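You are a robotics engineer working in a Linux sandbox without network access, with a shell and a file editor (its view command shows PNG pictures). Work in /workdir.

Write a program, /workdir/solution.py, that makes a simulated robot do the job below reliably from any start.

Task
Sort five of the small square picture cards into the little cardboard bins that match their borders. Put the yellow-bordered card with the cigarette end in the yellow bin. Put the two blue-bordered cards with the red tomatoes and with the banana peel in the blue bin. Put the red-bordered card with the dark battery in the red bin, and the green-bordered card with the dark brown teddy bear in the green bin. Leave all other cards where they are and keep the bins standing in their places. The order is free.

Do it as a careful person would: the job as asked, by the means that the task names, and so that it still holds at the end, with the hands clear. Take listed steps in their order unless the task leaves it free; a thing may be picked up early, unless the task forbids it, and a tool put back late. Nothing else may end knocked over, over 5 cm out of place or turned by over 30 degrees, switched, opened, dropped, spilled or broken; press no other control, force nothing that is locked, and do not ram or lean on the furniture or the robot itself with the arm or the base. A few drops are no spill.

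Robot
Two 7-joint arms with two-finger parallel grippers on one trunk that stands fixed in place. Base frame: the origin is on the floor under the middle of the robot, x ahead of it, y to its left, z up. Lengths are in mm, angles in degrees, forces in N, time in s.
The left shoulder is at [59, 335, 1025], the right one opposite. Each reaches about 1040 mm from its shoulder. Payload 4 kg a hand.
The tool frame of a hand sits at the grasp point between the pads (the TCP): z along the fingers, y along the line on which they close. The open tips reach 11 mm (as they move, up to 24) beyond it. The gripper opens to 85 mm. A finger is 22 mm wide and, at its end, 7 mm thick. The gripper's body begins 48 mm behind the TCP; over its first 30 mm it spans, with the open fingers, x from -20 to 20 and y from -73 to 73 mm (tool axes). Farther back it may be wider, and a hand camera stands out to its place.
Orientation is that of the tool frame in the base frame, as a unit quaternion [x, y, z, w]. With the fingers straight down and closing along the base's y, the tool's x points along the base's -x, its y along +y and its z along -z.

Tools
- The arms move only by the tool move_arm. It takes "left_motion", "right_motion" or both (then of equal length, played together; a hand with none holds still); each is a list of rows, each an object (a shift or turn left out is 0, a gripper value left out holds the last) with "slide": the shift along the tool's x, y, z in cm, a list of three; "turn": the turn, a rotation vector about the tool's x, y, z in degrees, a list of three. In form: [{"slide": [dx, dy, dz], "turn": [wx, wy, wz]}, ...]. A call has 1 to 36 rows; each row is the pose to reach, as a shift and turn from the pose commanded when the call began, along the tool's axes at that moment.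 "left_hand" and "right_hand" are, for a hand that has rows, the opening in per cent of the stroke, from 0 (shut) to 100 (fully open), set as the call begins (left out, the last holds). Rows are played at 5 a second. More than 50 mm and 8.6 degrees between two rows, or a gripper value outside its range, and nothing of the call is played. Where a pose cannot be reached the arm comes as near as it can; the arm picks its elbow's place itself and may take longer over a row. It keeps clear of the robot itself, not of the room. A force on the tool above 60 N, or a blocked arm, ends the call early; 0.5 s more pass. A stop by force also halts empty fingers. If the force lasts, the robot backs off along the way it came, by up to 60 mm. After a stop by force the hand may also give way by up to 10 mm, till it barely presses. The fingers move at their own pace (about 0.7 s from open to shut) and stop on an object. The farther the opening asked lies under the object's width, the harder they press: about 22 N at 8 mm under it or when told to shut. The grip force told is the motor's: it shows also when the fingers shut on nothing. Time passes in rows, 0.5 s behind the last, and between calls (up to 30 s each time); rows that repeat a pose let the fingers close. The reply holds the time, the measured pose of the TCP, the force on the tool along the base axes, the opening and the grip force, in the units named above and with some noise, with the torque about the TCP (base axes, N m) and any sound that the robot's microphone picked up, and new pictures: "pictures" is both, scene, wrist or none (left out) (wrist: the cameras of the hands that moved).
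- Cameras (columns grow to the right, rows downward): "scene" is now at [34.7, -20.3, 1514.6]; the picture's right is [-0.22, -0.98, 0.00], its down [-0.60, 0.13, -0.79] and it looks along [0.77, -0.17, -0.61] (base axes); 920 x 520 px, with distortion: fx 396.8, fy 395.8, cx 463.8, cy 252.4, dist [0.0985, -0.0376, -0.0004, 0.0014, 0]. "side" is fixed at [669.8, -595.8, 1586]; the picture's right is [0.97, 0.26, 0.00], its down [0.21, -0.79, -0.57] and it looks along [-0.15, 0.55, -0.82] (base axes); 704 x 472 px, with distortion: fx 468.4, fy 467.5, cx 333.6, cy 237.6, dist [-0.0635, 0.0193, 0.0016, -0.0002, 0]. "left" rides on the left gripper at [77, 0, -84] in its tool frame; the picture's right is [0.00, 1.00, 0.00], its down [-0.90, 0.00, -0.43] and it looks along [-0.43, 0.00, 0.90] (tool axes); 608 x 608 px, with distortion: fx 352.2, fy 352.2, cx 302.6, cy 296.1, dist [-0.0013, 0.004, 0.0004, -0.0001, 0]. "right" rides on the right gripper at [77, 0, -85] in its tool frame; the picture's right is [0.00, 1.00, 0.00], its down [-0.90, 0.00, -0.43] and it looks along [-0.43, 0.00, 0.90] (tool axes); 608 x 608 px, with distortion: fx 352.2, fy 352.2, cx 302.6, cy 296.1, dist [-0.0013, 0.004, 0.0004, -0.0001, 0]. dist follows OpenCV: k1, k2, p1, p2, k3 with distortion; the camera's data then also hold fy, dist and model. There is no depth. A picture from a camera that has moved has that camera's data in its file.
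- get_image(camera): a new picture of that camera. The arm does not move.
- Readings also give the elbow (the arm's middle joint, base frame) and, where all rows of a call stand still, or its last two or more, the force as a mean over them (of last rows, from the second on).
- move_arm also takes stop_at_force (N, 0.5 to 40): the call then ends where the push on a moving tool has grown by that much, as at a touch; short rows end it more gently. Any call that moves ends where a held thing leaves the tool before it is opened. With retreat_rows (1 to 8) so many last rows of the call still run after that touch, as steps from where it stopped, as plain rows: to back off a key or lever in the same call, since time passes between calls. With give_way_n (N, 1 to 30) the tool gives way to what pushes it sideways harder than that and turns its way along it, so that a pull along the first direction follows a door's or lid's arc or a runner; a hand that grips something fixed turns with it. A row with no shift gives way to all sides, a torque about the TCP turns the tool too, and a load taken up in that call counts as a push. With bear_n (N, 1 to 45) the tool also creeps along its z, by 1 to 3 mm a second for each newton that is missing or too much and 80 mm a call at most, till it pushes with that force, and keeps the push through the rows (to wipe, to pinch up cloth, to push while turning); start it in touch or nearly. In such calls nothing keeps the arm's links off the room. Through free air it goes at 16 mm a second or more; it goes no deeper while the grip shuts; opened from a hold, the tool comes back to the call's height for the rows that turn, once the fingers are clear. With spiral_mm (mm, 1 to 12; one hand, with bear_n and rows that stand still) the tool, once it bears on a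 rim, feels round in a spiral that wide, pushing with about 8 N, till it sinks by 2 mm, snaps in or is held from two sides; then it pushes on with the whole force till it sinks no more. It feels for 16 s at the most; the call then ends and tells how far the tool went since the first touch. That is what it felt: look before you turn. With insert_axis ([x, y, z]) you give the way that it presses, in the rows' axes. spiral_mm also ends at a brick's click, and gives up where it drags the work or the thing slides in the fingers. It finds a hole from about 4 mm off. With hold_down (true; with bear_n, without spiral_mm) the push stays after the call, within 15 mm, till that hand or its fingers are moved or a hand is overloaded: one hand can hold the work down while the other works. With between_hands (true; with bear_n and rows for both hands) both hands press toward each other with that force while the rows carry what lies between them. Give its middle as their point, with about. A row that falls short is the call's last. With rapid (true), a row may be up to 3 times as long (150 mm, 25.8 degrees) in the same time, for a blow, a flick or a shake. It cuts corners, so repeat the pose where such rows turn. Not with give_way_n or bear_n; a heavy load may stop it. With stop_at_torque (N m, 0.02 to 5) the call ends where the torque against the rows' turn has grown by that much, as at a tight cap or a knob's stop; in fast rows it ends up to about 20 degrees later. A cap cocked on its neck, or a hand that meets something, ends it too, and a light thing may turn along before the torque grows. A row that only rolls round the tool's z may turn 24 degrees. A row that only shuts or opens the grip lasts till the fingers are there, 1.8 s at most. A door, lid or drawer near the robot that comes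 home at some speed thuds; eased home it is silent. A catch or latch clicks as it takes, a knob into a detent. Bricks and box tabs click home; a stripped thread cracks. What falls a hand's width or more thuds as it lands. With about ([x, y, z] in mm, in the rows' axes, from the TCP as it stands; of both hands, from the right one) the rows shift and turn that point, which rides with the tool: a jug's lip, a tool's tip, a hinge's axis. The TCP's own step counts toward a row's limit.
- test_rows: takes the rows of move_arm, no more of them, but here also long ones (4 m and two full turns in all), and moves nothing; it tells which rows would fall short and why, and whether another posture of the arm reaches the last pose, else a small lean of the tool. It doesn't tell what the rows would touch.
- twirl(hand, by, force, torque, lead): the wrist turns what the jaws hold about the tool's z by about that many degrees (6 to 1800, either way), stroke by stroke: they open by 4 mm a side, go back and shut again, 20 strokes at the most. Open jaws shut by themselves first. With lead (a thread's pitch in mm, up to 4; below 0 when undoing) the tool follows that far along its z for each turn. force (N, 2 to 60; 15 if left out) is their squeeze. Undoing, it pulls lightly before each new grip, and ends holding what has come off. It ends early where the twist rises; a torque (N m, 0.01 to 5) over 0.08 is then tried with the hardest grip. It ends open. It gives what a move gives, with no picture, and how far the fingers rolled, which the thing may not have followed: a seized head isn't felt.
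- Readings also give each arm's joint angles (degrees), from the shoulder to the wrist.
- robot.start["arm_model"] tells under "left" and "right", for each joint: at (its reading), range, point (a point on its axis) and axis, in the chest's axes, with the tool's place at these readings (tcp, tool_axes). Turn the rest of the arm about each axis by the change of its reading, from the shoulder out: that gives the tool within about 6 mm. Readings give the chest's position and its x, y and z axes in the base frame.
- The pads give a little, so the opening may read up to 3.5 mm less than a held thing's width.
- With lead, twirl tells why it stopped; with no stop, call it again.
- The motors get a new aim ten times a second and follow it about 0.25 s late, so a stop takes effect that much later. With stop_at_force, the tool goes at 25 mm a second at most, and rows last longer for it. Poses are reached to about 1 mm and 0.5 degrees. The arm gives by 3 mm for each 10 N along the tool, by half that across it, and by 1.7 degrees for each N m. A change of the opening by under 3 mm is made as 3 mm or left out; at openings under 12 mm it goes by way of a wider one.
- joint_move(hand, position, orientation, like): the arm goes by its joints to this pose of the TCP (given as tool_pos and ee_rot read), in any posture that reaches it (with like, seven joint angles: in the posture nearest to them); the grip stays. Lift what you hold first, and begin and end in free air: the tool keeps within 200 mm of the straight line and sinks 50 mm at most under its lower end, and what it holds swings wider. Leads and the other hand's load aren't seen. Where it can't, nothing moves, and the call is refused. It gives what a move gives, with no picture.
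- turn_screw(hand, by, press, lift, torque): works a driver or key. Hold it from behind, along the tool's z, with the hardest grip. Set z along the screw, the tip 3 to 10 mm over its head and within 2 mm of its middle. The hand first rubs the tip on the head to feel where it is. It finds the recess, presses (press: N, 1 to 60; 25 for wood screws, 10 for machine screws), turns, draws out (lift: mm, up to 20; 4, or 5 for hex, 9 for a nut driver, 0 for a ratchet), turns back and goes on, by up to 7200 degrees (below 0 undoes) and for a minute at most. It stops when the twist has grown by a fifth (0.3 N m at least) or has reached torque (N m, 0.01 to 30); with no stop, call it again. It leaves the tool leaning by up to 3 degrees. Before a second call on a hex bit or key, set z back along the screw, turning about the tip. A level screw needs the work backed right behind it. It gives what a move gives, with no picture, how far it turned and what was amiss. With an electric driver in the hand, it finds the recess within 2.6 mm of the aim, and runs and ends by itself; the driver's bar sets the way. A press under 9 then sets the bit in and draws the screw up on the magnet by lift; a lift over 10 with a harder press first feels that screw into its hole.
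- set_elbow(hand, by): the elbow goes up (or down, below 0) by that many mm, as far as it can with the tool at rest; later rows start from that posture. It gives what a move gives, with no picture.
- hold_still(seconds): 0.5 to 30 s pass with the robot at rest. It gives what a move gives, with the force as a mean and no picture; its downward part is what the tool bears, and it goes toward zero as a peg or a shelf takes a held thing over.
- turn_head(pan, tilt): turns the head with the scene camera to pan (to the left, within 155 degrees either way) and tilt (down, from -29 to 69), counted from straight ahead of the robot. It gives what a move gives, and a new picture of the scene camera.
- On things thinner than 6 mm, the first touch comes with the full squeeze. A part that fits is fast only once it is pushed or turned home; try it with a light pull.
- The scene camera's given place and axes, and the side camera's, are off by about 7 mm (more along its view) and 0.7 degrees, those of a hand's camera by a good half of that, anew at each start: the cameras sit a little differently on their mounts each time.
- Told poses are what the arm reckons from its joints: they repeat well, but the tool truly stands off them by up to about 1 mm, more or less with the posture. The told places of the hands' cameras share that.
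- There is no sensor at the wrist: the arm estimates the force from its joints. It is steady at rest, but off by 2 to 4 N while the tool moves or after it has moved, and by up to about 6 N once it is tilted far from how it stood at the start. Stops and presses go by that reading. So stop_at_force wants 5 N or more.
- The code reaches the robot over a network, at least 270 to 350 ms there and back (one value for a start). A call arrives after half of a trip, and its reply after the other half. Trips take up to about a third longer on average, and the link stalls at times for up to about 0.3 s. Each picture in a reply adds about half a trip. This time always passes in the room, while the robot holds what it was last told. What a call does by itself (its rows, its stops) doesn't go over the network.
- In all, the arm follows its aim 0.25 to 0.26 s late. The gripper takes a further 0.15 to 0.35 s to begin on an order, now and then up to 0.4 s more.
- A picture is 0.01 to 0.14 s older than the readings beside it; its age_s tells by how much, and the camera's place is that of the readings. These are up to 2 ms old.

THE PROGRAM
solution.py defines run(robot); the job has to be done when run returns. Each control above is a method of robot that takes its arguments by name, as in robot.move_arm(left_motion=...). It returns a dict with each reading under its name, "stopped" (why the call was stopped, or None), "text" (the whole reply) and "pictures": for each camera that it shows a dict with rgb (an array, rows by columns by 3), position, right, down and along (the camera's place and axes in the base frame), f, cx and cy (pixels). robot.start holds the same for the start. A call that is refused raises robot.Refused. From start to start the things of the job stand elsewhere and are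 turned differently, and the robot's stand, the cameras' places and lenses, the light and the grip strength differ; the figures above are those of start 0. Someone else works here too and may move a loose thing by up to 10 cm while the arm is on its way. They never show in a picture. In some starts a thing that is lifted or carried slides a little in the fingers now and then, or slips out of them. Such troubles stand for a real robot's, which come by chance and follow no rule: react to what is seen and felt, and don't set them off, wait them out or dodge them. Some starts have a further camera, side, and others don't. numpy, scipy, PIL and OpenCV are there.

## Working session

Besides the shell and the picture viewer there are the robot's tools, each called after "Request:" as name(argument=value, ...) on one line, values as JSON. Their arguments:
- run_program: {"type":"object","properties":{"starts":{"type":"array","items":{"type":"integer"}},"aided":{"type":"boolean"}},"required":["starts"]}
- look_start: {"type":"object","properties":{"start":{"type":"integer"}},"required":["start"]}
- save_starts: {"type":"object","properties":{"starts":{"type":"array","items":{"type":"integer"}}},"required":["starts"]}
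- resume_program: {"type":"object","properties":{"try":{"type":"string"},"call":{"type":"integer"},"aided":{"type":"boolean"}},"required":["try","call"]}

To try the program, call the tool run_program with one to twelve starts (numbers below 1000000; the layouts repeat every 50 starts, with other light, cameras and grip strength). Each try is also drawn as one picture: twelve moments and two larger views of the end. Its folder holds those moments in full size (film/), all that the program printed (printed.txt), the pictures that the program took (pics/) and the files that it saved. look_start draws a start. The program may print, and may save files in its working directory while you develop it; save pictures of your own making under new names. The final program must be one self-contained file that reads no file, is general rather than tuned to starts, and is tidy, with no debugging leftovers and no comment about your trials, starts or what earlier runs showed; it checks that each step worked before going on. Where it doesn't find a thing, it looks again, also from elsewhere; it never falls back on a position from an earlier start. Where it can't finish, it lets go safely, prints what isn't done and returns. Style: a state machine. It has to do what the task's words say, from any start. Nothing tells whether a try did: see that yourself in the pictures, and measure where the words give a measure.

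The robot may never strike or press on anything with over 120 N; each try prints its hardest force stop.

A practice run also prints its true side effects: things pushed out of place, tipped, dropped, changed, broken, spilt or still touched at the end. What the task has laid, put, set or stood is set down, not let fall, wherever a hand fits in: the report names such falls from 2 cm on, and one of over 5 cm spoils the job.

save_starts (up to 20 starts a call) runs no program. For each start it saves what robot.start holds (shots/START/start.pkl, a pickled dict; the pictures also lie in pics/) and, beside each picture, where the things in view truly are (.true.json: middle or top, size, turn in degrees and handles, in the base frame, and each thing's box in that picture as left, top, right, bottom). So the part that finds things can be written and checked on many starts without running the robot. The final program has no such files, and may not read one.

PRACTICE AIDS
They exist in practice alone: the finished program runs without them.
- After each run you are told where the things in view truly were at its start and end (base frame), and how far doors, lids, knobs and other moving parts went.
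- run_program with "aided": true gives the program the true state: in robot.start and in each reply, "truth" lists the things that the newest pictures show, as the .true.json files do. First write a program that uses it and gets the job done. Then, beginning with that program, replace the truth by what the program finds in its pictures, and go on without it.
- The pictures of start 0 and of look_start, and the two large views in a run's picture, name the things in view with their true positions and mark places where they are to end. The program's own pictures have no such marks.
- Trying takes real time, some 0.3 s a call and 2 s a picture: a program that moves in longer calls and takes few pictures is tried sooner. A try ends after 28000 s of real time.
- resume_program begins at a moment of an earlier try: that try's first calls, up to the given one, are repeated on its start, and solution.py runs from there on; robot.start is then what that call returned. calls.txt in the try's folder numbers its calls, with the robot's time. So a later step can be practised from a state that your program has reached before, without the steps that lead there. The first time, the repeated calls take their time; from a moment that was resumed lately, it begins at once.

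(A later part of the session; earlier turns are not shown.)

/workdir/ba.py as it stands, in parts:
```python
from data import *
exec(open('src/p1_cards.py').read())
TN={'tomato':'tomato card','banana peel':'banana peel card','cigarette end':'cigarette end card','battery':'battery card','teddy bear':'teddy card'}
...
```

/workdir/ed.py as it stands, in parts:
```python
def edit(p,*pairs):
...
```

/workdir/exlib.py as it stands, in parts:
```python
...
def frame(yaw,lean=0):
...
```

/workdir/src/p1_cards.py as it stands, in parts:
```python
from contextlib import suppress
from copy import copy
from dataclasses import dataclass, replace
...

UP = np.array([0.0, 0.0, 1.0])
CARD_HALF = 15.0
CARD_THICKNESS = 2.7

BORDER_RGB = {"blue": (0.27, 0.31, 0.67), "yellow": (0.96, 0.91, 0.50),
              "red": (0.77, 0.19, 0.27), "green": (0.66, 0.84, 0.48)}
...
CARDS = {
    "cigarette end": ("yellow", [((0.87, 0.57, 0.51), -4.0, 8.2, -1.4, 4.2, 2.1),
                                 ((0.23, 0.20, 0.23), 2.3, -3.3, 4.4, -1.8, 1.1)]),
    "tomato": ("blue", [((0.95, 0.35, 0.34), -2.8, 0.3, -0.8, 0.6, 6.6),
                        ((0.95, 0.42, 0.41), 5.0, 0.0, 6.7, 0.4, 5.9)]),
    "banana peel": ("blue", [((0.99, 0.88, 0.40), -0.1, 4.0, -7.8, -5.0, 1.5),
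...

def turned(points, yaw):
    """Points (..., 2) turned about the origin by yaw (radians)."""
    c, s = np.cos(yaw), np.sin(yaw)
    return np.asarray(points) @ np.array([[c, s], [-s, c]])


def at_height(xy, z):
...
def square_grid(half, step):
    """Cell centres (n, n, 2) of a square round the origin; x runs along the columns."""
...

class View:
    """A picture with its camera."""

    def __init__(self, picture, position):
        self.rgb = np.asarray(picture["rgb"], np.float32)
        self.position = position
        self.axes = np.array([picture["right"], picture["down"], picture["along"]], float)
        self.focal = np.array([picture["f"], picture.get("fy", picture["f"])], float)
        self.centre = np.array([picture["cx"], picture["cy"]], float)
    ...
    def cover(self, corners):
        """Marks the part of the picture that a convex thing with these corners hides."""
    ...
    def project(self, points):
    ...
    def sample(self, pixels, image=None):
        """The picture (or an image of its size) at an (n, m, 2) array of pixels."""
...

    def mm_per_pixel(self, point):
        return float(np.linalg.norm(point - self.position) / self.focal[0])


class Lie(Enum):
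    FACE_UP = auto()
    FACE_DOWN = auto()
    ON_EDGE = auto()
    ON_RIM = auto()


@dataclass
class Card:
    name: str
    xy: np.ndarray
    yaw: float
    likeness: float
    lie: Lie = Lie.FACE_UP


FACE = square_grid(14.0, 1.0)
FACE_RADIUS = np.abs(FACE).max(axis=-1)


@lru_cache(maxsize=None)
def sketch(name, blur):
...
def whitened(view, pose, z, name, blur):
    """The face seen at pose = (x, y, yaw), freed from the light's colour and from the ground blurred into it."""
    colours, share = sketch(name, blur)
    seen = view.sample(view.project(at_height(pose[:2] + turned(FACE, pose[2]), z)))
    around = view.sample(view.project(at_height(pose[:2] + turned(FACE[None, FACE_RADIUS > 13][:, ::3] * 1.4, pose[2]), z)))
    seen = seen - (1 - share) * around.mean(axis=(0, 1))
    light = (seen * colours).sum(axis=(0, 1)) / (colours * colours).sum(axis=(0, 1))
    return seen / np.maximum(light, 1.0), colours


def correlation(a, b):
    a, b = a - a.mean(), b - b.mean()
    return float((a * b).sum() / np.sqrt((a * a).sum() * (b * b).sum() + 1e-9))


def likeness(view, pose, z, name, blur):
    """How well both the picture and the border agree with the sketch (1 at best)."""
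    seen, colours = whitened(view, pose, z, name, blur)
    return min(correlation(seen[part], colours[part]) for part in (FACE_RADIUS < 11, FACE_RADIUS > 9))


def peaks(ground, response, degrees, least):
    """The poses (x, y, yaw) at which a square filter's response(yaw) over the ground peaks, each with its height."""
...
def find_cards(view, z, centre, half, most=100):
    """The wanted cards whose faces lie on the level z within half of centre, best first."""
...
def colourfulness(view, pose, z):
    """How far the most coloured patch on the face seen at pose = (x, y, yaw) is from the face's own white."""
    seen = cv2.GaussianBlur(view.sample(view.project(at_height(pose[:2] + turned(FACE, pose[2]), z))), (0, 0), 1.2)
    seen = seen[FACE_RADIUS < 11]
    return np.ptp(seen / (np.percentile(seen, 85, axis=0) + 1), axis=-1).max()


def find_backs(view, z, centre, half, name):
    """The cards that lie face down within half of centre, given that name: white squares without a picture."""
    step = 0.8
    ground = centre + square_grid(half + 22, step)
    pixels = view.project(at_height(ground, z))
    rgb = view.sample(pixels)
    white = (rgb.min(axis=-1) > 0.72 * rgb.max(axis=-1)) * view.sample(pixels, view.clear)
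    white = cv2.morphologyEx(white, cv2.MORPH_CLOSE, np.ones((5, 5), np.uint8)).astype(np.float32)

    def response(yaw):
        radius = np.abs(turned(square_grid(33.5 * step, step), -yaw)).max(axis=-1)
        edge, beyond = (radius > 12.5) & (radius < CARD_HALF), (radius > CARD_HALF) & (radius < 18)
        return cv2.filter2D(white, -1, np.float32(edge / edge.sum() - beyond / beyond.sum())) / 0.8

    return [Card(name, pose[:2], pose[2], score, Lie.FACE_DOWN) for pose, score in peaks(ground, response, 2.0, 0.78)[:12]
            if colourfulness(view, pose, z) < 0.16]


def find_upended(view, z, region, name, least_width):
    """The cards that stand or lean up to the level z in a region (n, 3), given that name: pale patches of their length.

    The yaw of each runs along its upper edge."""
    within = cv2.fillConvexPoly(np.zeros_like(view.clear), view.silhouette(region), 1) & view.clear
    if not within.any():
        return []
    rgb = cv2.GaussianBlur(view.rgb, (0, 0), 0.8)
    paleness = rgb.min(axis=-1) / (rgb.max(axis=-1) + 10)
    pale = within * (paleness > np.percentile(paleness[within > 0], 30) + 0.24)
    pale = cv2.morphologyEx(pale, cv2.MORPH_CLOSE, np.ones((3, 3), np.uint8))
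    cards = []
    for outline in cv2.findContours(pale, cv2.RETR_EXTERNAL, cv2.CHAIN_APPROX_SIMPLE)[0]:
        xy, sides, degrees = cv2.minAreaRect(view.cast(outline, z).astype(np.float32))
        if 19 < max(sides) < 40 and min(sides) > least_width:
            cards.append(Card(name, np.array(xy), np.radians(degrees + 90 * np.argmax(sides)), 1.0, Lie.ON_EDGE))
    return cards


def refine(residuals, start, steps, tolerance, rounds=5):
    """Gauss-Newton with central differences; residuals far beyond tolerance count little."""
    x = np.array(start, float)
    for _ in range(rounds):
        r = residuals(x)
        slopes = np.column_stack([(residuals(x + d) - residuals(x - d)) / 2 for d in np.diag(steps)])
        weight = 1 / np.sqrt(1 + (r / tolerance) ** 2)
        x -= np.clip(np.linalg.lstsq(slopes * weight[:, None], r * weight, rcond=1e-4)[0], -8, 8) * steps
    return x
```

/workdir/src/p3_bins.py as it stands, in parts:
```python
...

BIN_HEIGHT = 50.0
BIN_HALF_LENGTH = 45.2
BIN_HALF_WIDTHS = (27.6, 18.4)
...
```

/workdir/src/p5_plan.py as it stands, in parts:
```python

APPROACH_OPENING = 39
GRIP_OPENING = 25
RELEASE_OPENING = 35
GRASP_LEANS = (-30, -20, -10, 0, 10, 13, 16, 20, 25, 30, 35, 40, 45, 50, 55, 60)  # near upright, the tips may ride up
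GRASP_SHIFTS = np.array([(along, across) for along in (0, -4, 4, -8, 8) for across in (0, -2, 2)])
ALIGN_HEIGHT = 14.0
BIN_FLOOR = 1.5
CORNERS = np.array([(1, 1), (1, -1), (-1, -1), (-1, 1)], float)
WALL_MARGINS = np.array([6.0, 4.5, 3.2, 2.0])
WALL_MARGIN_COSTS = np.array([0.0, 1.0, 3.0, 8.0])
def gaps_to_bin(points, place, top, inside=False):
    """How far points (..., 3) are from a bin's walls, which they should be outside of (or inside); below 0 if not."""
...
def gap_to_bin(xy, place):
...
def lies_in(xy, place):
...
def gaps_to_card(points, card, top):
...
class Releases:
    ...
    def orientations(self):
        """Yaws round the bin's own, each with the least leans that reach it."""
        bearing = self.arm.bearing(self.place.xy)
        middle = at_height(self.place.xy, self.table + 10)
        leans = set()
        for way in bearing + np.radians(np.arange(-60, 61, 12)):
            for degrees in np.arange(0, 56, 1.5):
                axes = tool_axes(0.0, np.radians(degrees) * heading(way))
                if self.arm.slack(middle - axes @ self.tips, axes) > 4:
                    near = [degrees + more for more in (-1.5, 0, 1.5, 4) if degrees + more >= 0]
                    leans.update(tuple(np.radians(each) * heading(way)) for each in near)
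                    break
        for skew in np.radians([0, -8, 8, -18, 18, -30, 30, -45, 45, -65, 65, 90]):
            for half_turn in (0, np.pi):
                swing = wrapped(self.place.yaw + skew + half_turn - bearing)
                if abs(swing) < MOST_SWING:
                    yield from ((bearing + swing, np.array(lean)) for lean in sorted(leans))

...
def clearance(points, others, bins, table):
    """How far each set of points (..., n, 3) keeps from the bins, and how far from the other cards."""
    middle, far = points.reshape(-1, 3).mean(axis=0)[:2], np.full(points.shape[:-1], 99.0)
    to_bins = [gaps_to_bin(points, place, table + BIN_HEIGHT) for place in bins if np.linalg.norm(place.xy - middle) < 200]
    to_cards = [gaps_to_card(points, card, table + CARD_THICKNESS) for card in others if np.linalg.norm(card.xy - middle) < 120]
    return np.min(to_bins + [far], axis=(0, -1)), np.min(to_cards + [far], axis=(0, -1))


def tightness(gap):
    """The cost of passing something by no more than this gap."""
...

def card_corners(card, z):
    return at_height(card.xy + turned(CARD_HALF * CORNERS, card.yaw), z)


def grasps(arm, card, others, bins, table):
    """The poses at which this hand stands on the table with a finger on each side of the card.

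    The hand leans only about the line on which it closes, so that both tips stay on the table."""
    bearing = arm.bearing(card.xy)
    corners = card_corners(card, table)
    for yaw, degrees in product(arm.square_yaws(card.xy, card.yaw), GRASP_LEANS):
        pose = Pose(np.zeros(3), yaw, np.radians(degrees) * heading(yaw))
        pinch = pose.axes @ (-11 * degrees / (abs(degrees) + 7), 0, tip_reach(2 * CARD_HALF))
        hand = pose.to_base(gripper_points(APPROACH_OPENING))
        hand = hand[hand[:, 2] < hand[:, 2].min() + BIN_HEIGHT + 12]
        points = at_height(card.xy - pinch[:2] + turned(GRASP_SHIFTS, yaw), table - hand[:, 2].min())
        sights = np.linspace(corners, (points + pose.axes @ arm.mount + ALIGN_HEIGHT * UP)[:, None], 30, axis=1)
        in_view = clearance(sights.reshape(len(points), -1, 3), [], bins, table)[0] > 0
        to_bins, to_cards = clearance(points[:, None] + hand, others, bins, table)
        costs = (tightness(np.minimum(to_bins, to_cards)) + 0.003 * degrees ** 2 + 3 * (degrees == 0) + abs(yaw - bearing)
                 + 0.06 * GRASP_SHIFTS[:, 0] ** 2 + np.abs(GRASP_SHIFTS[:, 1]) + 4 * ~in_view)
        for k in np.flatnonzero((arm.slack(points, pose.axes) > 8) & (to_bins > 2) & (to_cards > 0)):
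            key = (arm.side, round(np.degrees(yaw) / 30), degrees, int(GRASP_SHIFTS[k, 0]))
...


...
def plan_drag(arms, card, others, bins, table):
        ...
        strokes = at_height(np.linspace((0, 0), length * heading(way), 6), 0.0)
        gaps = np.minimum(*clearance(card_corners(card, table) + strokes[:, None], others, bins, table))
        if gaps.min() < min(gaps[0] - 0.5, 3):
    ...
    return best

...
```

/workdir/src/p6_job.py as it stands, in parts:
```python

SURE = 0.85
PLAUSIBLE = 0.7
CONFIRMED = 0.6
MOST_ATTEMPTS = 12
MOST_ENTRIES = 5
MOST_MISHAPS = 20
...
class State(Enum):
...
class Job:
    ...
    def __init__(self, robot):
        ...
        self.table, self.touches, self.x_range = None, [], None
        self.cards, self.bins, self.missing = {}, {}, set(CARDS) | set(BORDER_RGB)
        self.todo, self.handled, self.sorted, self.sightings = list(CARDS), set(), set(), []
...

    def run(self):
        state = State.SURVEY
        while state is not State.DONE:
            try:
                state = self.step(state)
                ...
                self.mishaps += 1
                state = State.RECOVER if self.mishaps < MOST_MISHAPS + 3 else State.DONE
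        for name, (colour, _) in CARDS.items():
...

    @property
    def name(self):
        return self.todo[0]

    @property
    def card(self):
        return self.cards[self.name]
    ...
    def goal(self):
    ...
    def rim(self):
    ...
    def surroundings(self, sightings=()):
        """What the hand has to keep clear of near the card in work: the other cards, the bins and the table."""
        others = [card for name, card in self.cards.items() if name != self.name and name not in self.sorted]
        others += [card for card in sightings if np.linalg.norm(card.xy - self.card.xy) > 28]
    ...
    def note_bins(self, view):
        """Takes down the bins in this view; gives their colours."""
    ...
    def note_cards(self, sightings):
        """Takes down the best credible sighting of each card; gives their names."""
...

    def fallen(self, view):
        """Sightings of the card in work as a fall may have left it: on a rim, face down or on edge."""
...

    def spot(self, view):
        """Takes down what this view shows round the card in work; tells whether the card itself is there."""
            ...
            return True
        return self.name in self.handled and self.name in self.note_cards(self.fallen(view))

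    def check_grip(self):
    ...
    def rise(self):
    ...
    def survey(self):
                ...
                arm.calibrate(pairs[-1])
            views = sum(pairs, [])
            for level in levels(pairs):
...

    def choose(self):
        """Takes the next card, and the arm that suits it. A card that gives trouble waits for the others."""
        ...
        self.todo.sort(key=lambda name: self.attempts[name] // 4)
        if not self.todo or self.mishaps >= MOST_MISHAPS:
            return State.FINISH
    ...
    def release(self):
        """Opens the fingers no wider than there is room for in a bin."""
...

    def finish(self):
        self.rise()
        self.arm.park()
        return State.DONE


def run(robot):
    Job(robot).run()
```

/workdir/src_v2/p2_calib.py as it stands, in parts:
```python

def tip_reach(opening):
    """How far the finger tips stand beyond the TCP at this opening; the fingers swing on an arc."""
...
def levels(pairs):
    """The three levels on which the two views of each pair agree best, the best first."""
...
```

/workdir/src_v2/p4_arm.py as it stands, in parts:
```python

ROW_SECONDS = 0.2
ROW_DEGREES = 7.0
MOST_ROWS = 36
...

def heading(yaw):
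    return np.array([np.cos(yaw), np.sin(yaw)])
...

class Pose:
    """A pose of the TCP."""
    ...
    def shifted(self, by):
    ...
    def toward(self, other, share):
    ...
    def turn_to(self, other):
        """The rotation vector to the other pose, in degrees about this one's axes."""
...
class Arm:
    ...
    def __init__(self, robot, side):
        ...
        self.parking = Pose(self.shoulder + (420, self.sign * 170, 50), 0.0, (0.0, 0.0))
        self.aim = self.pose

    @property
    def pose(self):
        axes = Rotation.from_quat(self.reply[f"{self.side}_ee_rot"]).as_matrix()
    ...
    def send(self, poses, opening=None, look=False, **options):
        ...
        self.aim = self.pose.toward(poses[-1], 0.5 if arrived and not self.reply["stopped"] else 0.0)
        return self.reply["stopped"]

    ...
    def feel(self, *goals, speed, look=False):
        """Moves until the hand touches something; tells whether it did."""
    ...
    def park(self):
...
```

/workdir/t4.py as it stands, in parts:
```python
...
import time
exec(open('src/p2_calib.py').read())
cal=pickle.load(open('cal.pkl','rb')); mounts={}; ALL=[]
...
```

View /workdir/v/a.png

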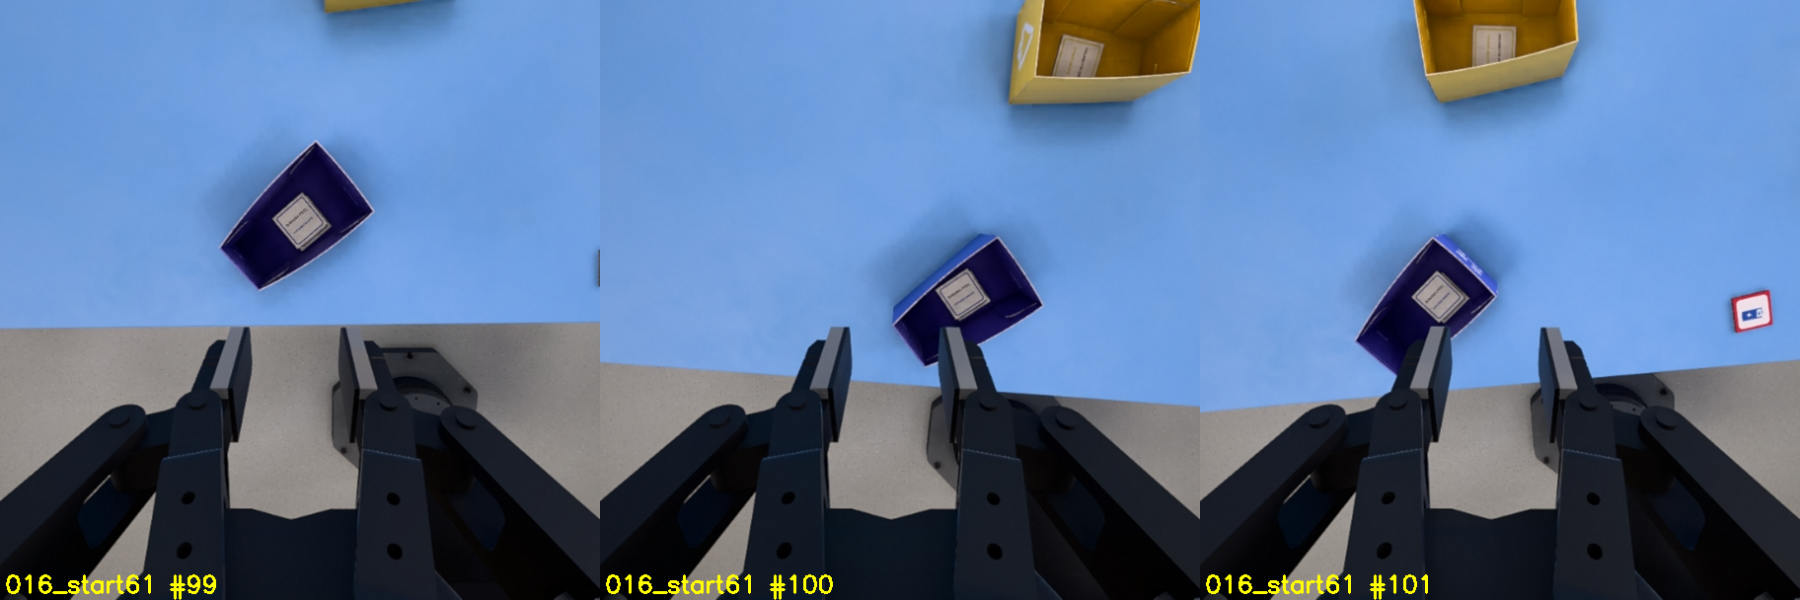

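```bash
cd /workdir && cat > /tmp/e3.py <<'EOF'
import sys; sys.path.insert(0,'/workdir')
from ed import edit
edit('src/p1_cards.py',
("from contextlib import suppress\n",'''"""Sorts five picture cards into the bins of their borders' colours.

The hands' cameras find the table, the bins and the cards. Job, the state machine, then takes each card through

    CHOOSE -> APPROACH -> ALIGN -> GRASP -> LIFT -> CARRY -> LOWER -> RELEASE -> VERIFY

and turns aside to SEARCH for what is missing, to DRAG a hemmed-in card clear, to NUDGE one that doesn't lie flat, to
SET_DOWN one that can't be delivered, and to RECOVER from a move that was cut short.

Lengths are in mm and angles in radians unless named otherwise. Places are in the robot's base frame.
"""
from contextlib import suppress
'''),
('''UP = np.array([0.0, 0.0, 1.0])
CARD_HALF = 15.0
CARD_THICKNESS = 2.7

''','''@@GEOM@@
# ---- Cards ----

CARD_HALF = 15.0
CARD_THICKNESS = 2.7
FACE = square_grid(14.0, 1.0)
FACE_RADIUS = np.abs(FACE).max(axis=-1)
AROUND_FACE = 1.4 * FACE[None, FACE_RADIUS > 13][:, ::3]

'''),
('''FACE = square_grid(14.0, 1.0)
FACE_RADIUS = np.abs(FACE).max(axis=-1)


@lru''','@lru'),
("@dataclass\nclass Card:","@dataclass(eq=False)\nclass Card:"),
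('''    lie: Lie = Lie.FACE_UP
''','''    lie: Lie = Lie.FACE_UP

    def corners(self, z):
        return at_height(self.xy + turned(CARD_HALF * CORNERS, self.yaw), z)
'''),
('''    def mm_per_pixel''','''    def patch(self, grid, pose, z):
        """The picture at a grid (n, m, 2) that is laid on the level z at pose = (x, y, yaw)."""
        return self.sample(self.project(at_height(pose[:2] + turned(grid, pose[2]), z)))

    def mm_per_pixel'''),
(("    seen = view.sample(view.project(at_height(pose[:2] + turned(FACE, pose[2]), z)))\n    around","    light = "),
'''    seen = view.patch(FACE, pose, z) - (1 - share) * view.patch(AROUND_FACE, pose, z).mean(axis=(0, 1))
'''),
(("    seen = cv2.GaussianBlur(view.sample(view.project","    return np.ptp"),
'''    seen = cv2.GaussianBlur(view.patch(FACE, pose, z), (0, 0), 1.2)[FACE_RADIUS < 11]
'''),
(("    return [Card(name, pose[:2], pose[2], score, Lie.FACE_DOWN)","\n\n\ndef find_upended"),
'''    return [Card(name, pose[:2], pose[2], score, Lie.FACE_DOWN)
            for pose, score in peaks(ground, response, 2.0, 0.78)[:12] if colourfulness(view, pose, z) < 0.16]'''),
)
s=open('src/p1_cards.py').read()
def cut(s,a,b):
    i=s.index(a); j=s.index(b,i+1) if b else len(s); return s[:i]+s[j:], s[i:j]
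s,geom=cut(s,'def turned(','class View:')
s,view=cut(s,'class View:','class Lie(')
s,corr=cut(s,'def correlation(','def likeness(')
s,ref=cut(s,'def refine(',None)
a=open('src/p4_arm.py').read(); a,hw=cut(a,'def heading(','class Pose:'); open('src/p4_arm.py','w').write(a)
s=s.replace('@@GEOM@@\n','''# ---- Geometry and pictures ----

UP = np.array([0.0, 0.0, 1.0])
CORNERS = np.array([(1, 1), (1, -1), (-1, -1), (-1, 1)], float)


'''+hw+geom+corr+ref+'\n\n'+view)
open('src/p1_cards.py','w').write(s.rstrip()+'\n')
import os
os.rename('src/p2_calib.py','src/p3_hand.py'); os.rename('src/p3_bins.py','src/p2_bins.py')
edit('src/p2_bins.py',("BIN_HEIGHT = 50.0\n","# ---- Bins ----\n\nBIN_HEIGHT = 50.0\nBIN_FLOOR = 1.5\n"))
edit('src/p3_hand.py',("def tip_reach(","# ---- The hand's shape, and the calibration of its camera ----\n\ndef tip_reach("))
edit('src/p4_arm.py',("ROW_SECONDS = 0.2\n","# ---- Arms ----\n\nROW_SECONDS = 0.2\n"))
edit('src/p5_plan.py',("APPROACH_OPENING = 39\n","# ---- Planning ----\n\nAPPROACH_OPENING = 39\n"),
("BIN_FLOOR = 1.5\nCORNERS = np.array([(1, 1), (1, -1), (-1, -1), (-1, 1)], float)\n",""),
(("def card_corners(","def grasps("),""),
("corners = card_corners(card, table)","corners = card.corners(table)"),
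("clearance(card_corners(card, table)","clearance(card.corners(table)"))
edit('src/p6_job.py',
("SURE = 0.85\nPLAUSIBLE = 0.7\nCONFIRMED = 0.6\n",'''# ---- The job ----

SURE = 0.85  # the likeness that identifies a card anywhere
PLAUSIBLE = 0.7  # the same for a card that is expected at a bin
CONFIRMED = 0.6  # the same for a second look at a card already identified
'''),
(("    def fallen(self","    def spot("),'''    def fallen_flat(self, view):
        """Sightings of the card in work on a rim, or else face down."""
        xy, high = self.card.xy, self.rim + CARD_THICKNESS
        on_rim = [replace(card, lie=Lie.ON_RIM)
                  for card in find_cards(view, high, xy, 50, 5) + find_backs(view, high, xy, 50, self.name)
                  if card.name == self.name and card.likeness > SURE]
        taken = [card.xy for card in self.others if card.lie is not Lie.FACE_UP]
        return on_rim or [back for back in find_backs(view, self.face, xy, 100, self.name)
                          if all(np.linalg.norm(back.xy - other) > 12 for other in taken)]

    def fallen_on_edge(self, view):
        """Sightings of the card in work standing or leaning: in its bin, or else on the table."""
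        xy, top = self.card.xy, self.table + 25
        for card in self.others:
            if card in self.sightings or not lies_in(xy, self.goal):  # else it may lie under the card in work
                view.cover(card.corners(self.face))
        inside = find_upended(view, top, self.goal.rim(self.rim, inset=3), self.name, 6)
        if inside and gap_to_bin(xy, self.goal) < 25:
            return inside
        for place in self.bins.values():
            view.cover(np.array([place.rim(self.table), place.rim(self.rim)]))
        return [card for card in find_upended(view, top, at_height(xy + 110 * CORNERS, top), self.name, 2)
                if np.linalg.norm(card.xy - xy) < 60]

'''),
("        return self.name in self.handled and self.name in self.note_cards(self.fallen(view))\n",
'''        finders = (self.fallen_flat, self.fallen_on_edge) if self.name in self.handled else ()
        return any(self.note_cards(find(view)) for find in finders)
'''),
('''    @property
    def colour(self):''','''    @property
    def others(self):
        return [card for name, card in self.cards.items() if name != self.name]

    @property
    def colour(self):'''),
("others = [card for name, card in self.cards.items() if name != self.name and name not in self.sorted]","others = [card for card in self.others if card.name not in self.sorted]"),
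)
EOF
python /tmp/e3.py && ./build.sh && awk 'length>120{print FILENAME":"FNR": "$0}' src/*.py
```

```text
1440 solution.py
src/p4_arm.py:127:         arrived = np.linalg.norm(self.pose.point - poses[-1].point) < 5 and np.linalg.norm(self.pose.turn_to(poses[-1])) < 2
src/p5_plan.py:107:         """The cost and the pose of the best way to let go of a card held like that; the pose is None if there's none."""
src/p5_plan.py:153:     to_bins = [gaps_to_bin(points, place, table + BIN_HEIGHT) for place in bins if np.linalg.norm(place.xy - middle) < 200]
src/p5_plan.py:154:     to_cards = [gaps_to_card(points, card, table + CARD_THICKNESS) for card in others if np.linalg.norm(card.xy - middle) < 120]
src/p5_plan.py:178:         costs = (tightness(np.minimum(to_bins, to_cards)) + 0.003 * degrees ** 2 + 3 * (degrees == 0) + abs(yaw - bearing)
src/p5_plan.py:218:     for spot, swing, way in product(spots, np.radians([0, -20, 20, -45, 45, -80, 80]), np.radians([0, -25, 25, -50, 50])):
src/p5_plan.py:242:     """The push that tips a card off a rim: into the bin if that is its goal, or else out of it. None if there's none."""
src/p6_job.py:242:                     self.note_cards([card for view in views for card in find_cards(view, self.face, view.position[:2], 300)])
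src/p6_job.py:266:         """Looks for a missing card or bin from over the bins and all over the table, nearest to its last place first."""
```

```bash
cd /workdir && cat > /tmp/e4.py <<'EOF'
import sys; sys.path.insert(0,'/workdir')
from ed import edit
edit('src/p4_arm.py',
(("        arrived = np.linalg.norm","        return self.reply[\"stopped\"]"),
'''        now, goal = self.pose, poses[-1]
        arrived = np.linalg.norm(now.point - goal.point) < 5 and np.linalg.norm(now.turn_to(goal)) < 2
        self.aim = now.toward(goal, 0.5 if arrived and not self.reply["stopped"] else 0.0)
'''),
("        self.aim = self.pose\n\n    @property\n    def pose","        self.aim = self.pose  # the pose last commanded, from which the next rows count\n\n    @property\n    def pose"))
edit('src/p5_plan.py',
('"""The cost and the pose of the best way to let go of a card held like that; the pose is None if there\'s none."""','"""The cost and the pose (or None) of the best way to let go of a card held like that."""'),
(("    to_bins = [gaps_to_bin","    return np.min(to_bins"),
'''    to_bins = [gaps_to_bin(points, place, table + BIN_HEIGHT)
               for place in bins if np.linalg.norm(place.xy - middle) < 200]
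    to_cards = [gaps_to_card(points, card, table + CARD_THICKNESS)
                for card in others if np.linalg.norm(card.xy - middle) < 120]
'''),
(("        costs = (tightness(np.minimum","        for k in np.flatnonzero"),
'''        costs = (tightness(np.minimum(to_bins, to_cards)) + 4 * ~in_view
                 + 0.003 * degrees ** 2 + 3 * (degrees == 0) + abs(yaw - bearing)  # upright tips may ride up the card
                 + 0.06 * GRASP_SHIFTS[:, 0] ** 2 + np.abs(GRASP_SHIFTS[:, 1]))
'''),
("  # near upright, the tips may ride up",""),
("    for spot, swing, way in product(spots, np.radians([0, -20, 20, -45, 45, -80, 80]), np.radians([0, -25, 25, -50, 50])):",
"    swings, ways = np.radians([0, -20, 20, -45, 45, -80, 80]), np.radians([0, -25, 25, -50, 50])\n    for spot, swing, way in product(spots, swings, ways):"),
('"""The push that tips a card off a rim: into the bin if that is its goal, or else out of it. None if there\'s none."""','"""The push that tips a card off a rim, inward at its goal and outward at any other bin; or None."""'),
('''                    near = [degrees + more for more in (-1.5, 0, 1.5, 4) if degrees + more >= 0]
                    leans.update(tuple(np.radians(each) * heading(way)) for each in near)''',
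'''                    close = [degrees + more for more in (-1.5, 0, 1.5, 4) if degrees + more >= 0]
                    leans.update(tuple(np.radians(each) * heading(way)) for each in close)'''),
("@dataclass\nclass Grasp:\n",'@dataclass\nclass Grasp:\n    """A way to take a card. Its key tells it from others: the hand, the yaw, the lean and the shift."""\n'),
)
edit('src/p6_job.py',
("State.RECOVER if self.mishaps < MOST_MISHAPS + 3 else State.DONE","State.RECOVER if self.mishaps < MOST_MISHAPS else State.FINISH"),
("        if not self.todo or self.mishaps >= MOST_MISHAPS:","        if not self.todo:"),
(("            views = sum(pairs, [])","    def choose(self)"),
'''            if any(self.note_scene(sum(pairs, []), level) for level in levels(pairs)):
                self.arms[0].park()
                return State.CHOOSE
        print("No table with bins was found.")
        return State.DONE

'''),
("    def fallen_flat(self, view):",'''    def note_scene(self, views, level):
        """Takes down the bins and the cards in these views, if there are bins on that level; tells if there are."""
        self.table, self.bins, self.missing = level - CARD_THICKNESS / 2, {}, set(CARDS) | set(BORDER_RGB)
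        for view in views:
            self.note_bins(view)
        if len(self.bins) < 2:
            return False
        self.note_cards([card for view in views for card in find_cards(view, self.face, view.position[:2], 300)])
        xs = [thing.xy[0] for thing in [*self.cards.values(), *self.bins.values()]]
        self.x_range = (min(xs) - 15, max(xs) + 60)
        return True

    def fallen_flat(self, view):'''),
("self.cards, self.bins, self.missing = {}, {}, set(CARDS) | set(BORDER_RGB)","self.cards, self.bins, self.missing = {}, {}, set()"),
('"""Looks for a missing card or bin from over the bins and all over the table, nearest to its last place first."""','"""Looks for a missing card or bin all over the table, near its last place first."""'),
(("    def finish(self):","\n\n\ndef run("),'''    def finish(self):
        """Lays down what may still be held, and takes the hand away."""
        arm = self.arm
        with suppress(Interrupted, self.robot.Refused):
            if self.hold:
                arm.feel(arm.aim.shifted((self.table - arm.aim.point[2]) * UP), speed=20)
                self.release()
            if self.bins:
                self.rise()
            arm.park()
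        return State.DONE'''))
EOF
python /tmp/e4.py && ./build.sh dev && awk 'length>120{print FILENAME":"FNR": "$0}' src/*.py
```

```text
1510 solution.py
```

Request:
run_program(starts=[57,65,69,72,89,50,51,52,54,55], aided=true)

```text
start 57: the program ran to its end; ended at 292 s after 84 calls; force stops 0; side effects: none; picture: runs/017_start57/film.png
truly, at the start (base frame, mm): cigarette end card middle [891.0, 140.0, 761.0], turned 165.0 degrees; yellow other-waste bin middle [822.0, 130.0, 785.0], turned -91.0 degrees; tomato card middle [673.0, 137.0, 761.0], turned 34.0 degrees; blue kitchen waste bin middle [826.0, 237.0, 785.0], turned -65.0 degrees; battery card middle [900.0, -256.0, 761.0], turned 9.0 degrees; red hazardous waste bin middle [834.0, -62.0, 785.0], turned -104.0 degrees; teddy card middle [861.0, -439.0, 761.0], turned 28.0 degrees; green recycling bin middle [808.0, -346.0, 785.0], turned -137.0 degrees; banana peel card middle [645.0, 300.0, 761.0], turned -159.0 degrees
truly, at the end (base frame, mm): cigarette end card middle [821.0, 133.0, 763.0], turned 99.0 degrees; yellow other-waste bin middle [822.0, 130.0, 785.0], turned -91.0 degrees; tomato card middle [819.0, 237.0, 763.0], turned 26.0 degrees; blue kitchen waste bin middle [826.0, 237.0, 785.0], turned -65.0 degrees; battery card middle [832.0, -62.0, 763.0], turned 75.0 degrees; red hazardous waste bin middle [834.0, -62.0, 785.0], turned -104.0 degrees; teddy card middle [804.0, -345.0, 763.0], turned 43.0 degrees; green recycling bin middle [808.0, -346.0, 785.0], turned -137.0 degrees; banana peel card middle [826.0, 238.0, 766.0], turned 124.0 degrees
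calls 82 t 292.2

start 65: the program ran to its end; ended at 337 s after 97 calls; force stops 0; side effects: none; picture: runs/017_start65/film.png
truly, at the start (base frame, mm): cigarette end card middle [789.0, -135.0, 761.0], turned 40.0 degrees; yellow other-waste bin middle [918.0, -8.0, 785.0], turned -179.0 degrees; tomato card middle [697.0, 248.0, 761.0], turned -120.0 degrees; blue kitchen waste bin middle [756.0, -19.0, 785.0], turned 18.0 degrees; battery card middle [806.0, -354.0, 761.0], turned 48.0 degrees; red hazardous waste bin middle [874.0, -122.0, 785.0], turned -90.0 degrees; teddy card middle [705.0, -135.0, 761.0], turned 166.0 degrees; green recycling bin middle [858.0, -276.0, 785.0], turned -130.0 degrees; banana peel card middle [683.0, 146.0, 761.0], turned -10.0 degrees
truly, at the end (base frame, mm): cigarette end card middle [922.0, -2.0, 763.0], turned 90.0 degrees; yellow other-waste bin middle [918.0, -8.0, 785.0], turned -179.0 degrees; tomato card middle [755.0, -30.0, 763.0], turned 107.0 degrees; blue kitchen waste bin middle [756.0, -19.0, 785.0], turned 18.0 degrees; battery card middle [877.0, -122.0, 763.0], turned 71.0 degrees; red hazardous waste bin middle [873.0, -122.0, 785.0], turned -90.0 degrees; teddy card middle [854.0, -274.0, 763.0], turned -138.0 degrees; green recycling bin middle [858.0, -276.0, 785.0], turned -130.0 degrees; banana peel card middle [756.0, -20.0, 766.0], turned -73.0 degrees
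CARRY was cut short: stopped in row 10 (left hand): the held thing left the tool; the commanded pose is now the measured one
The tomato card slipped out of the fingers.
CARRY was cut short: stopped in row 5 (left hand): the held thing left the tool; the commanded pose is now the measured one
The tomato card slipped out of the fingers.
calls 95 t 336.8

start 69: the program ran to its end; ended at 268 s after 72 calls; force stops 0; side effects: none; picture: runs/017_start69/film.png
truly, at the start (base frame, mm): cigarette end card middle [654.0, 188.0, 761.0], turned 122.0 degrees; yellow other-waste bin middle [835.0, -63.0, 785.0], turned 69.0 degrees; tomato card middle [707.0, 469.0, 761.0], turned 41.0 degrees; blue kitchen waste bin middle [891.0, 321.0, 785.0], turned -126.0 degrees; battery card middle [743.0, 117.0, 761.0], turned -68.0 degrees; red hazardous waste bin middle [694.0, -13.0, 785.0], turned 170.0 degrees; teddy card middle [704.0, -234.0, 761.0], turned -135.0 degrees; green recycling bin middle [839.0, -206.0, 785.0], turned -112.0 degrees; banana peel card middle [797.0, 203.0, 761.0], turned -124.0 degrees
truly, at the end (base frame, mm): cigarette end card middle [833.0, -68.0, 763.0], turned 149.0 degrees; yellow other-waste bin middle [835.0, -63.0, 785.0], turned 69.0 degrees; tomato card middle [889.0, 322.0, 763.0], turned 45.0 degrees; blue kitchen waste bin middle [890.0, 321.0, 785.0], turned -126.0 degrees; battery card middle [694.0, -12.0, 763.0], turned -108.0 degrees; red hazardous waste bin middle [694.0, -13.0, 785.0], turned 170.0 degrees; teddy card middle [841.0, -208.0, 763.0], turned -121.0 degrees; green recycling bin middle [839.0, -206.0, 785.0], turned -112.0 degrees; banana peel card middle [889.0, 323.0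, 766.0], turned -45.0 degrees
calls 70 t 268.2

start 72: the program ran to its end; ended at 244 s after 67 calls; force stops 0; side effects: none; picture: runs/017_start72/film.png
truly, at the start (base frame, mm): cigarette end card middle [683.0, 266.0, 761.0], turned 127.0 degrees; yellow other-waste bin middle [693.0, -69.0, 785.0], turned 92.0 degrees; tomato card middle [649.0, 39.0, 761.0], turned 47.0 degrees; blue kitchen waste bin middle [910.0, 94.0, 785.0], turned -167.0 degrees; battery card middle [846.0, -266.0, 761.0], turned -20.0 degrees; red hazardous waste bin middle [794.0, 77.0, 785.0], turned 162.0 degrees; teddy card middle [677.0, -354.0, 761.0], turned 101.0 degrees; green recycling bin middle [858.0, -141.0, 785.0], turned 132.0 degrees; banana peel card middle [704.0, 342.0, 761.0], turned 26.0 degrees
truly, at the end (base frame, mm): cigarette end card middle [702.0, -67.0, 763.0], turned 3.0 degrees; yellow other-waste bin middle [693.0, -69.0, 785.0], turned 92.0 degrees; tomato card middle [909.0, 102.0, 763.0], turned 104.0 degrees; blue kitchen waste bin middle [910.0, 94.0, 785.0], turned -167.0 degrees; battery card middle [788.0, 81.0, 763.0], turned -9.0 degrees; red hazardous waste bin middle [794.0, 77.0, 785.0], turned 162.0 degrees; teddy card middle [855.0, -139.0, 763.0], turned 50.0 degrees; green recycling bin middle [858.0, -141.0, 785.0], turned 132.0 degrees; banana peel card middle [908.0, 96.0, 766.0], turned 12.0 degrees
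calls 65 t 244.3

start 89: the program ran to its end; ended at 308 s after 80 calls; force stops 0; side effects: none; picture: runs/017_start89/film.png
truly, at the start (base frame, mm): cigarette end card middle [681.0, 284.0, 761.0], turned 77.0 degrees; yellow other-waste bin middle [910.0, 194.0, 785.0], turned -14.0 degrees; tomato card middle [667.0, 239.0, 761.0], turned 5.0 degrees; blue kitchen waste bin middle [876.0, 389.0, 785.0], turned 114.0 degrees; battery card middle [729.0, 118.0, 761.0], turned -93.0 degrees; red hazardous waste bin middle [868.0, 10.0, 785.0], turned 105.0 degrees; teddy card middle [648.0, -20.0, 761.0], turned 2.0 degrees; green recycling bin middle [864.0, -248.0, 785.0], turned 98.0 degrees; banana peel card middle [761.0, 160.0, 761.0], turned -131.0 degrees
truly, at the end (base frame, mm): cigarette end card middle [907.0, 194.0, 763.0], turned -13.0 degrees; yellow other-waste bin middle [910.0, 194.0, 785.0], turned -14.0 degrees; tomato card middle [875.0, 394.0, 763.0], turned -55.0 degrees; blue kitchen waste bin middle [876.0, 389.0, 785.0], turned 114.0 degrees; battery card middle [872.0, 16.0, 763.0], turned -150.0 degrees; red hazardous waste bin middle [868.0, 10.0, 785.0], turned 105.0 degrees; teddy card middle [872.0, -240.0, 763.0], turned -77.0 degrees; green recycling bin middle [864.0, -248.0, 785.0], turned 98.0 degrees; banana peel card middle [875.0, 394.0, 766.0], turned -145.0 degrees
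LIFT was cut short: stopped in row 6 (left hand): the held thing left the tool; the commanded pose is now the measured one
The banana peel card slipped out of the fingers.
LOWER was cut short: the fingers are empty
The battery card slipped out of the fingers.
LOWER was cut short: the fingers are empty
The teddy bear card slipped out of the fingers.
calls 78 t 308.3

start 50: the program ran to its end; ended at 218 s after 67 calls; force stops 0; side effects: none; picture: runs/017_start50/film.png
truly, at the start (base frame, mm): cigarette end card middle [552.0, -166.0, 761.0], turned -10.0 degrees; yellow other-waste bin middle [651.0, 29.0, 785.0], turned -165.0 degrees; tomato card middle [590.0, 199.0, 761.0], turned 94.0 degrees; blue kitchen waste bin middle [721.0, 289.0, 785.0], turned 19.0 degrees; battery card middle [634.0, -169.0, 761.0], turned -68.0 degrees; red hazardous waste bin middle [793.0, -98.0, 785.0], turned -179.0 degrees; teddy card middle [746.0, -354.0, 761.0], turned 92.0 degrees; green recycling bin middle [722.0, -215.0, 785.0], turned -172.0 degrees; banana peel card middle [729.0, 31.0, 761.0], turned -23.0 degrees
truly, at the end (base frame, mm): cigarette end card middle [649.0, 29.0, 763.0], turned 15.0 degrees; yellow other-waste bin middle [651.0, 29.0, 785.0], turned -165.0 degrees; tomato card middle [721.0, 279.0, 763.0], turned 111.0 degrees; blue kitchen waste bin middle [721.0, 289.0, 785.0], turned 19.0 degrees; battery card middle [792.0, -97.0, 763.0], turned -89.0 degrees; red hazardous waste bin middle [793.0, -98.0, 785.0], turned -179.0 degrees; teddy card middle [720.0, -216.0, 763.0], turned 98.0 degrees; green recycling bin middle [722.0, -215.0, 785.0], turned -172.0 degrees; banana peel card middle [719.0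, 288.0, 766.0], turned 19.0 degrees
LOWER was cut short: the fingers are empty
The battery card slipped out of the fingers.
calls 65 t 217.4

start 51: the program ran to its end; ended at 235 s after 67 calls; force stops 0; side effects: none; picture: runs/017_start51/film.png
truly, at the start (base frame, mm): cigarette end card middle [688.0, -172.0, 761.0], turned -169.0 degrees; yellow other-waste bin middle [640.0, -24.0, 785.0], turned 117.0 degrees; tomato card middle [801.0, 334.0, 761.0], turned 85.0 degrees; blue kitchen waste bin middle [790.0, 83.0, 785.0], turned -68.0 degrees; battery card middle [749.0, -136.0, 761.0], turned 99.0 degrees; red hazardous waste bin middle [780.0, -42.0, 785.0], turned -175.0 degrees; teddy card middle [617.0, -299.0, 761.0], turned 4.0 degrees; green recycling bin middle [834.0, -388.0, 785.0], turned -27.0 degrees; banana peel card middle [629.0, 307.0, 761.0], turned -92.0 degrees
truly, at the end (base frame, mm): cigarette end card middle [643.0, -23.0, 763.0], turned -70.0 degrees; yellow other-waste bin middle [640.0, -24.0, 785.0], turned 117.0 degrees; tomato card middle [788.0, 84.0, 763.0], turned 23.0 degrees; blue kitchen waste bin middle [789.0, 83.0, 785.0], turned -67.0 degrees; battery card middle [780.0, -32.0, 763.0], turned 95.0 degrees; red hazardous waste bin middle [780.0, -41.0, 785.0], turned -175.0 degrees; teddy card middle [831.0, -392.0, 763.0], turned -26.0 degrees; green recycling bin middle [834.0, -388.0, 785.0], turned -27.0 degrees; banana peel card middle [786.0, 84.0, 766.0], turned -157.0 degrees
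calls 65 t 234.6

start 52: the program ran to its end; ended at 246 s after 70 calls; force stops 0; side effects: none; picture: runs/017_start52/film.png
truly, at the start (base frame, mm): cigarette end card middle [618.0, 97.0, 761.0], turned -63.0 degrees; yellow other-waste bin middle [752.0, 92.0, 785.0], turned -29.0 degrees; tomato card middle [680.0, 212.0, 761.0], turned -13.0 degrees; blue kitchen waste bin middle [748.0, 291.0, 785.0], turned 94.0 degrees; battery card middle [603.0, -179.0, 761.0], turned -73.0 degrees; red hazardous waste bin middle [701.0, -127.0, 785.0], turned 138.0 degrees; teddy card middle [673.0, 13.0, 761.0], turned 162.0 degrees; green recycling bin middle [614.0, -345.0, 785.0], turned 176.0 degrees; banana peel card middle [691.0, 170.0, 761.0], turned 67.0 degrees
truly, at the end (base frame, mm): cigarette end card middle [746.0, 89.0, 763.0], turned -30.0 degrees; yellow other-waste bin middle [752.0, 92.0, 785.0], turned -29.0 degrees; tomato card middle [755.0, 291.0, 763.0], turned -168.0 degrees; blue kitchen waste bin middle [748.0, 291.0, 785.0], turned 94.0 degrees; battery card middle [700.0, -127.0, 763.0], turned -132.0 degrees; red hazardous waste bin middle [701.0, -127.0, 785.0], turned 138.0 degrees; teddy card middle [610.0, -344.0, 763.0], turned 176.0 degrees; green recycling bin middle [614.0, -345.0, 785.0], turned 176.0 degrees; banana peel card middle [746.0, 288.0, 766.0], turned -94.0 degrees
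CARRY was cut short: stopped in row 11 (left hand): the held thing left the tool; the commanded pose is now the measured one
The banana peel card slipped out of the fingers.
calls 68 t 246.3

start 54: the program ran to its end; ended at 295 s after 81 calls; force stops 0; side effects: none; picture: runs/017_start54/film.png
truly, at the start (base frame, mm): cigarette end card middle [843.0, 121.0, 761.0], turned 124.0 degrees; yellow other-waste bin middle [670.0, 183.0, 785.0], turned 178.0 degrees; tomato card middle [802.0, 309.0, 761.0], turned 168.0 degrees; blue kitchen waste bin middle [839.0, 440.0, 785.0], turned 75.0 degrees; battery card middle [692.0, 0.0, 761.0], turned 112.0 degrees; red hazardous waste bin middle [828.0, -74.0, 785.0], turned -150.0 degrees; teddy card middle [855.0, -433.0, 761.0], turned 169.0 degrees; green recycling bin middle [689.0, -286.0, 785.0], turned 76.0 degrees; banana peel card middle [767.0, 358.0, 761.0], turned 8.0 degrees
truly, at the end (base frame, mm): cigarette end card middle [668.0, 184.0, 763.0], turned 171.0 degrees; yellow other-waste bin middle [670.0, 183.0, 785.0], turned 178.0 degrees; tomato card middle [839.0, 435.0, 763.0], turned 75.0 degrees; blue kitchen waste bin middle [839.0, 440.0, 785.0], turned 76.0 degrees; battery card middle [839.0, -90.0, 763.0], turned -92.0 degrees; red hazardous waste bin middle [828.0, -74.0, 785.0], turned -150.0 degrees; teddy card middle [689.0, -286.0, 763.0], turned -104.0 degrees; green recycling bin middle [689.0, -286.0, 785.0], turned 76.0 degrees; banana peel card middle [838.0, 437.0, 766.0], turned 75.0 degrees
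CARRY was cut short: stopped in row 13 (left hand): the held thing left the tool; the commanded pose is now the measured one
The tomato card slipped out of the fingers.
CARRY was cut short: stopped in row 8 (right hand): the held thing left the tool; the commanded pose is now the measured one
The battery card slipped out of the fingers.
calls 79 t 294.4

start 55: the program ran to its end; ended at 234 s after 67 calls; force stops 0; side effects: none; picture: runs/017_start55/film.png
truly, at the start (base frame, mm): cigarette end card middle [826.0, 168.0, 761.0], turned 179.0 degrees; yellow other-waste bin middle [850.0, -101.0, 785.0], turned -3.0 degrees; tomato card middle [851.0, 247.0, 761.0], turned 142.0 degrees; blue kitchen waste bin middle [845.0, 385.0, 785.0], turned -50.0 degrees; battery card middle [749.0, -82.0, 761.0], turned 79.0 degrees; red hazardous waste bin middle [763.0, -211.0, 785.0], turned 17.0 degrees; teddy card middle [701.0, -391.0, 761.0], turned -21.0 degrees; green recycling bin middle [743.0, -468.0, 785.0], turned 51.0 degrees; banana peel card middle [640.0, 233.0, 761.0], turned -167.0 degrees
truly, at the end (base frame, mm): cigarette end card middle [843.0, -103.0, 763.0], turned 177.0 degrees; yellow other-waste bin middle [850.0, -101.0, 785.0], turned -3.0 degrees; tomato card middle [843.0, 385.0, 763.0], turned 139.0 degrees; blue kitchen waste bin middle [845.0, 385.0, 785.0], turned -50.0 degrees; battery card middle [759.0, -215.0, 763.0], turned 107.0 degrees; red hazardous waste bin middle [763.0, -211.0, 785.0], turned 17.0 degrees; teddy card middle [747.0, -474.0, 763.0], turned 51.0 degrees; green recycling bin middle [743.0, -468.0, 785.0], turned 51.0 degrees; banana peel card middle [838.0, 383.0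, 766.0], turned 130.0 degrees
calls 65 t 233.7
```

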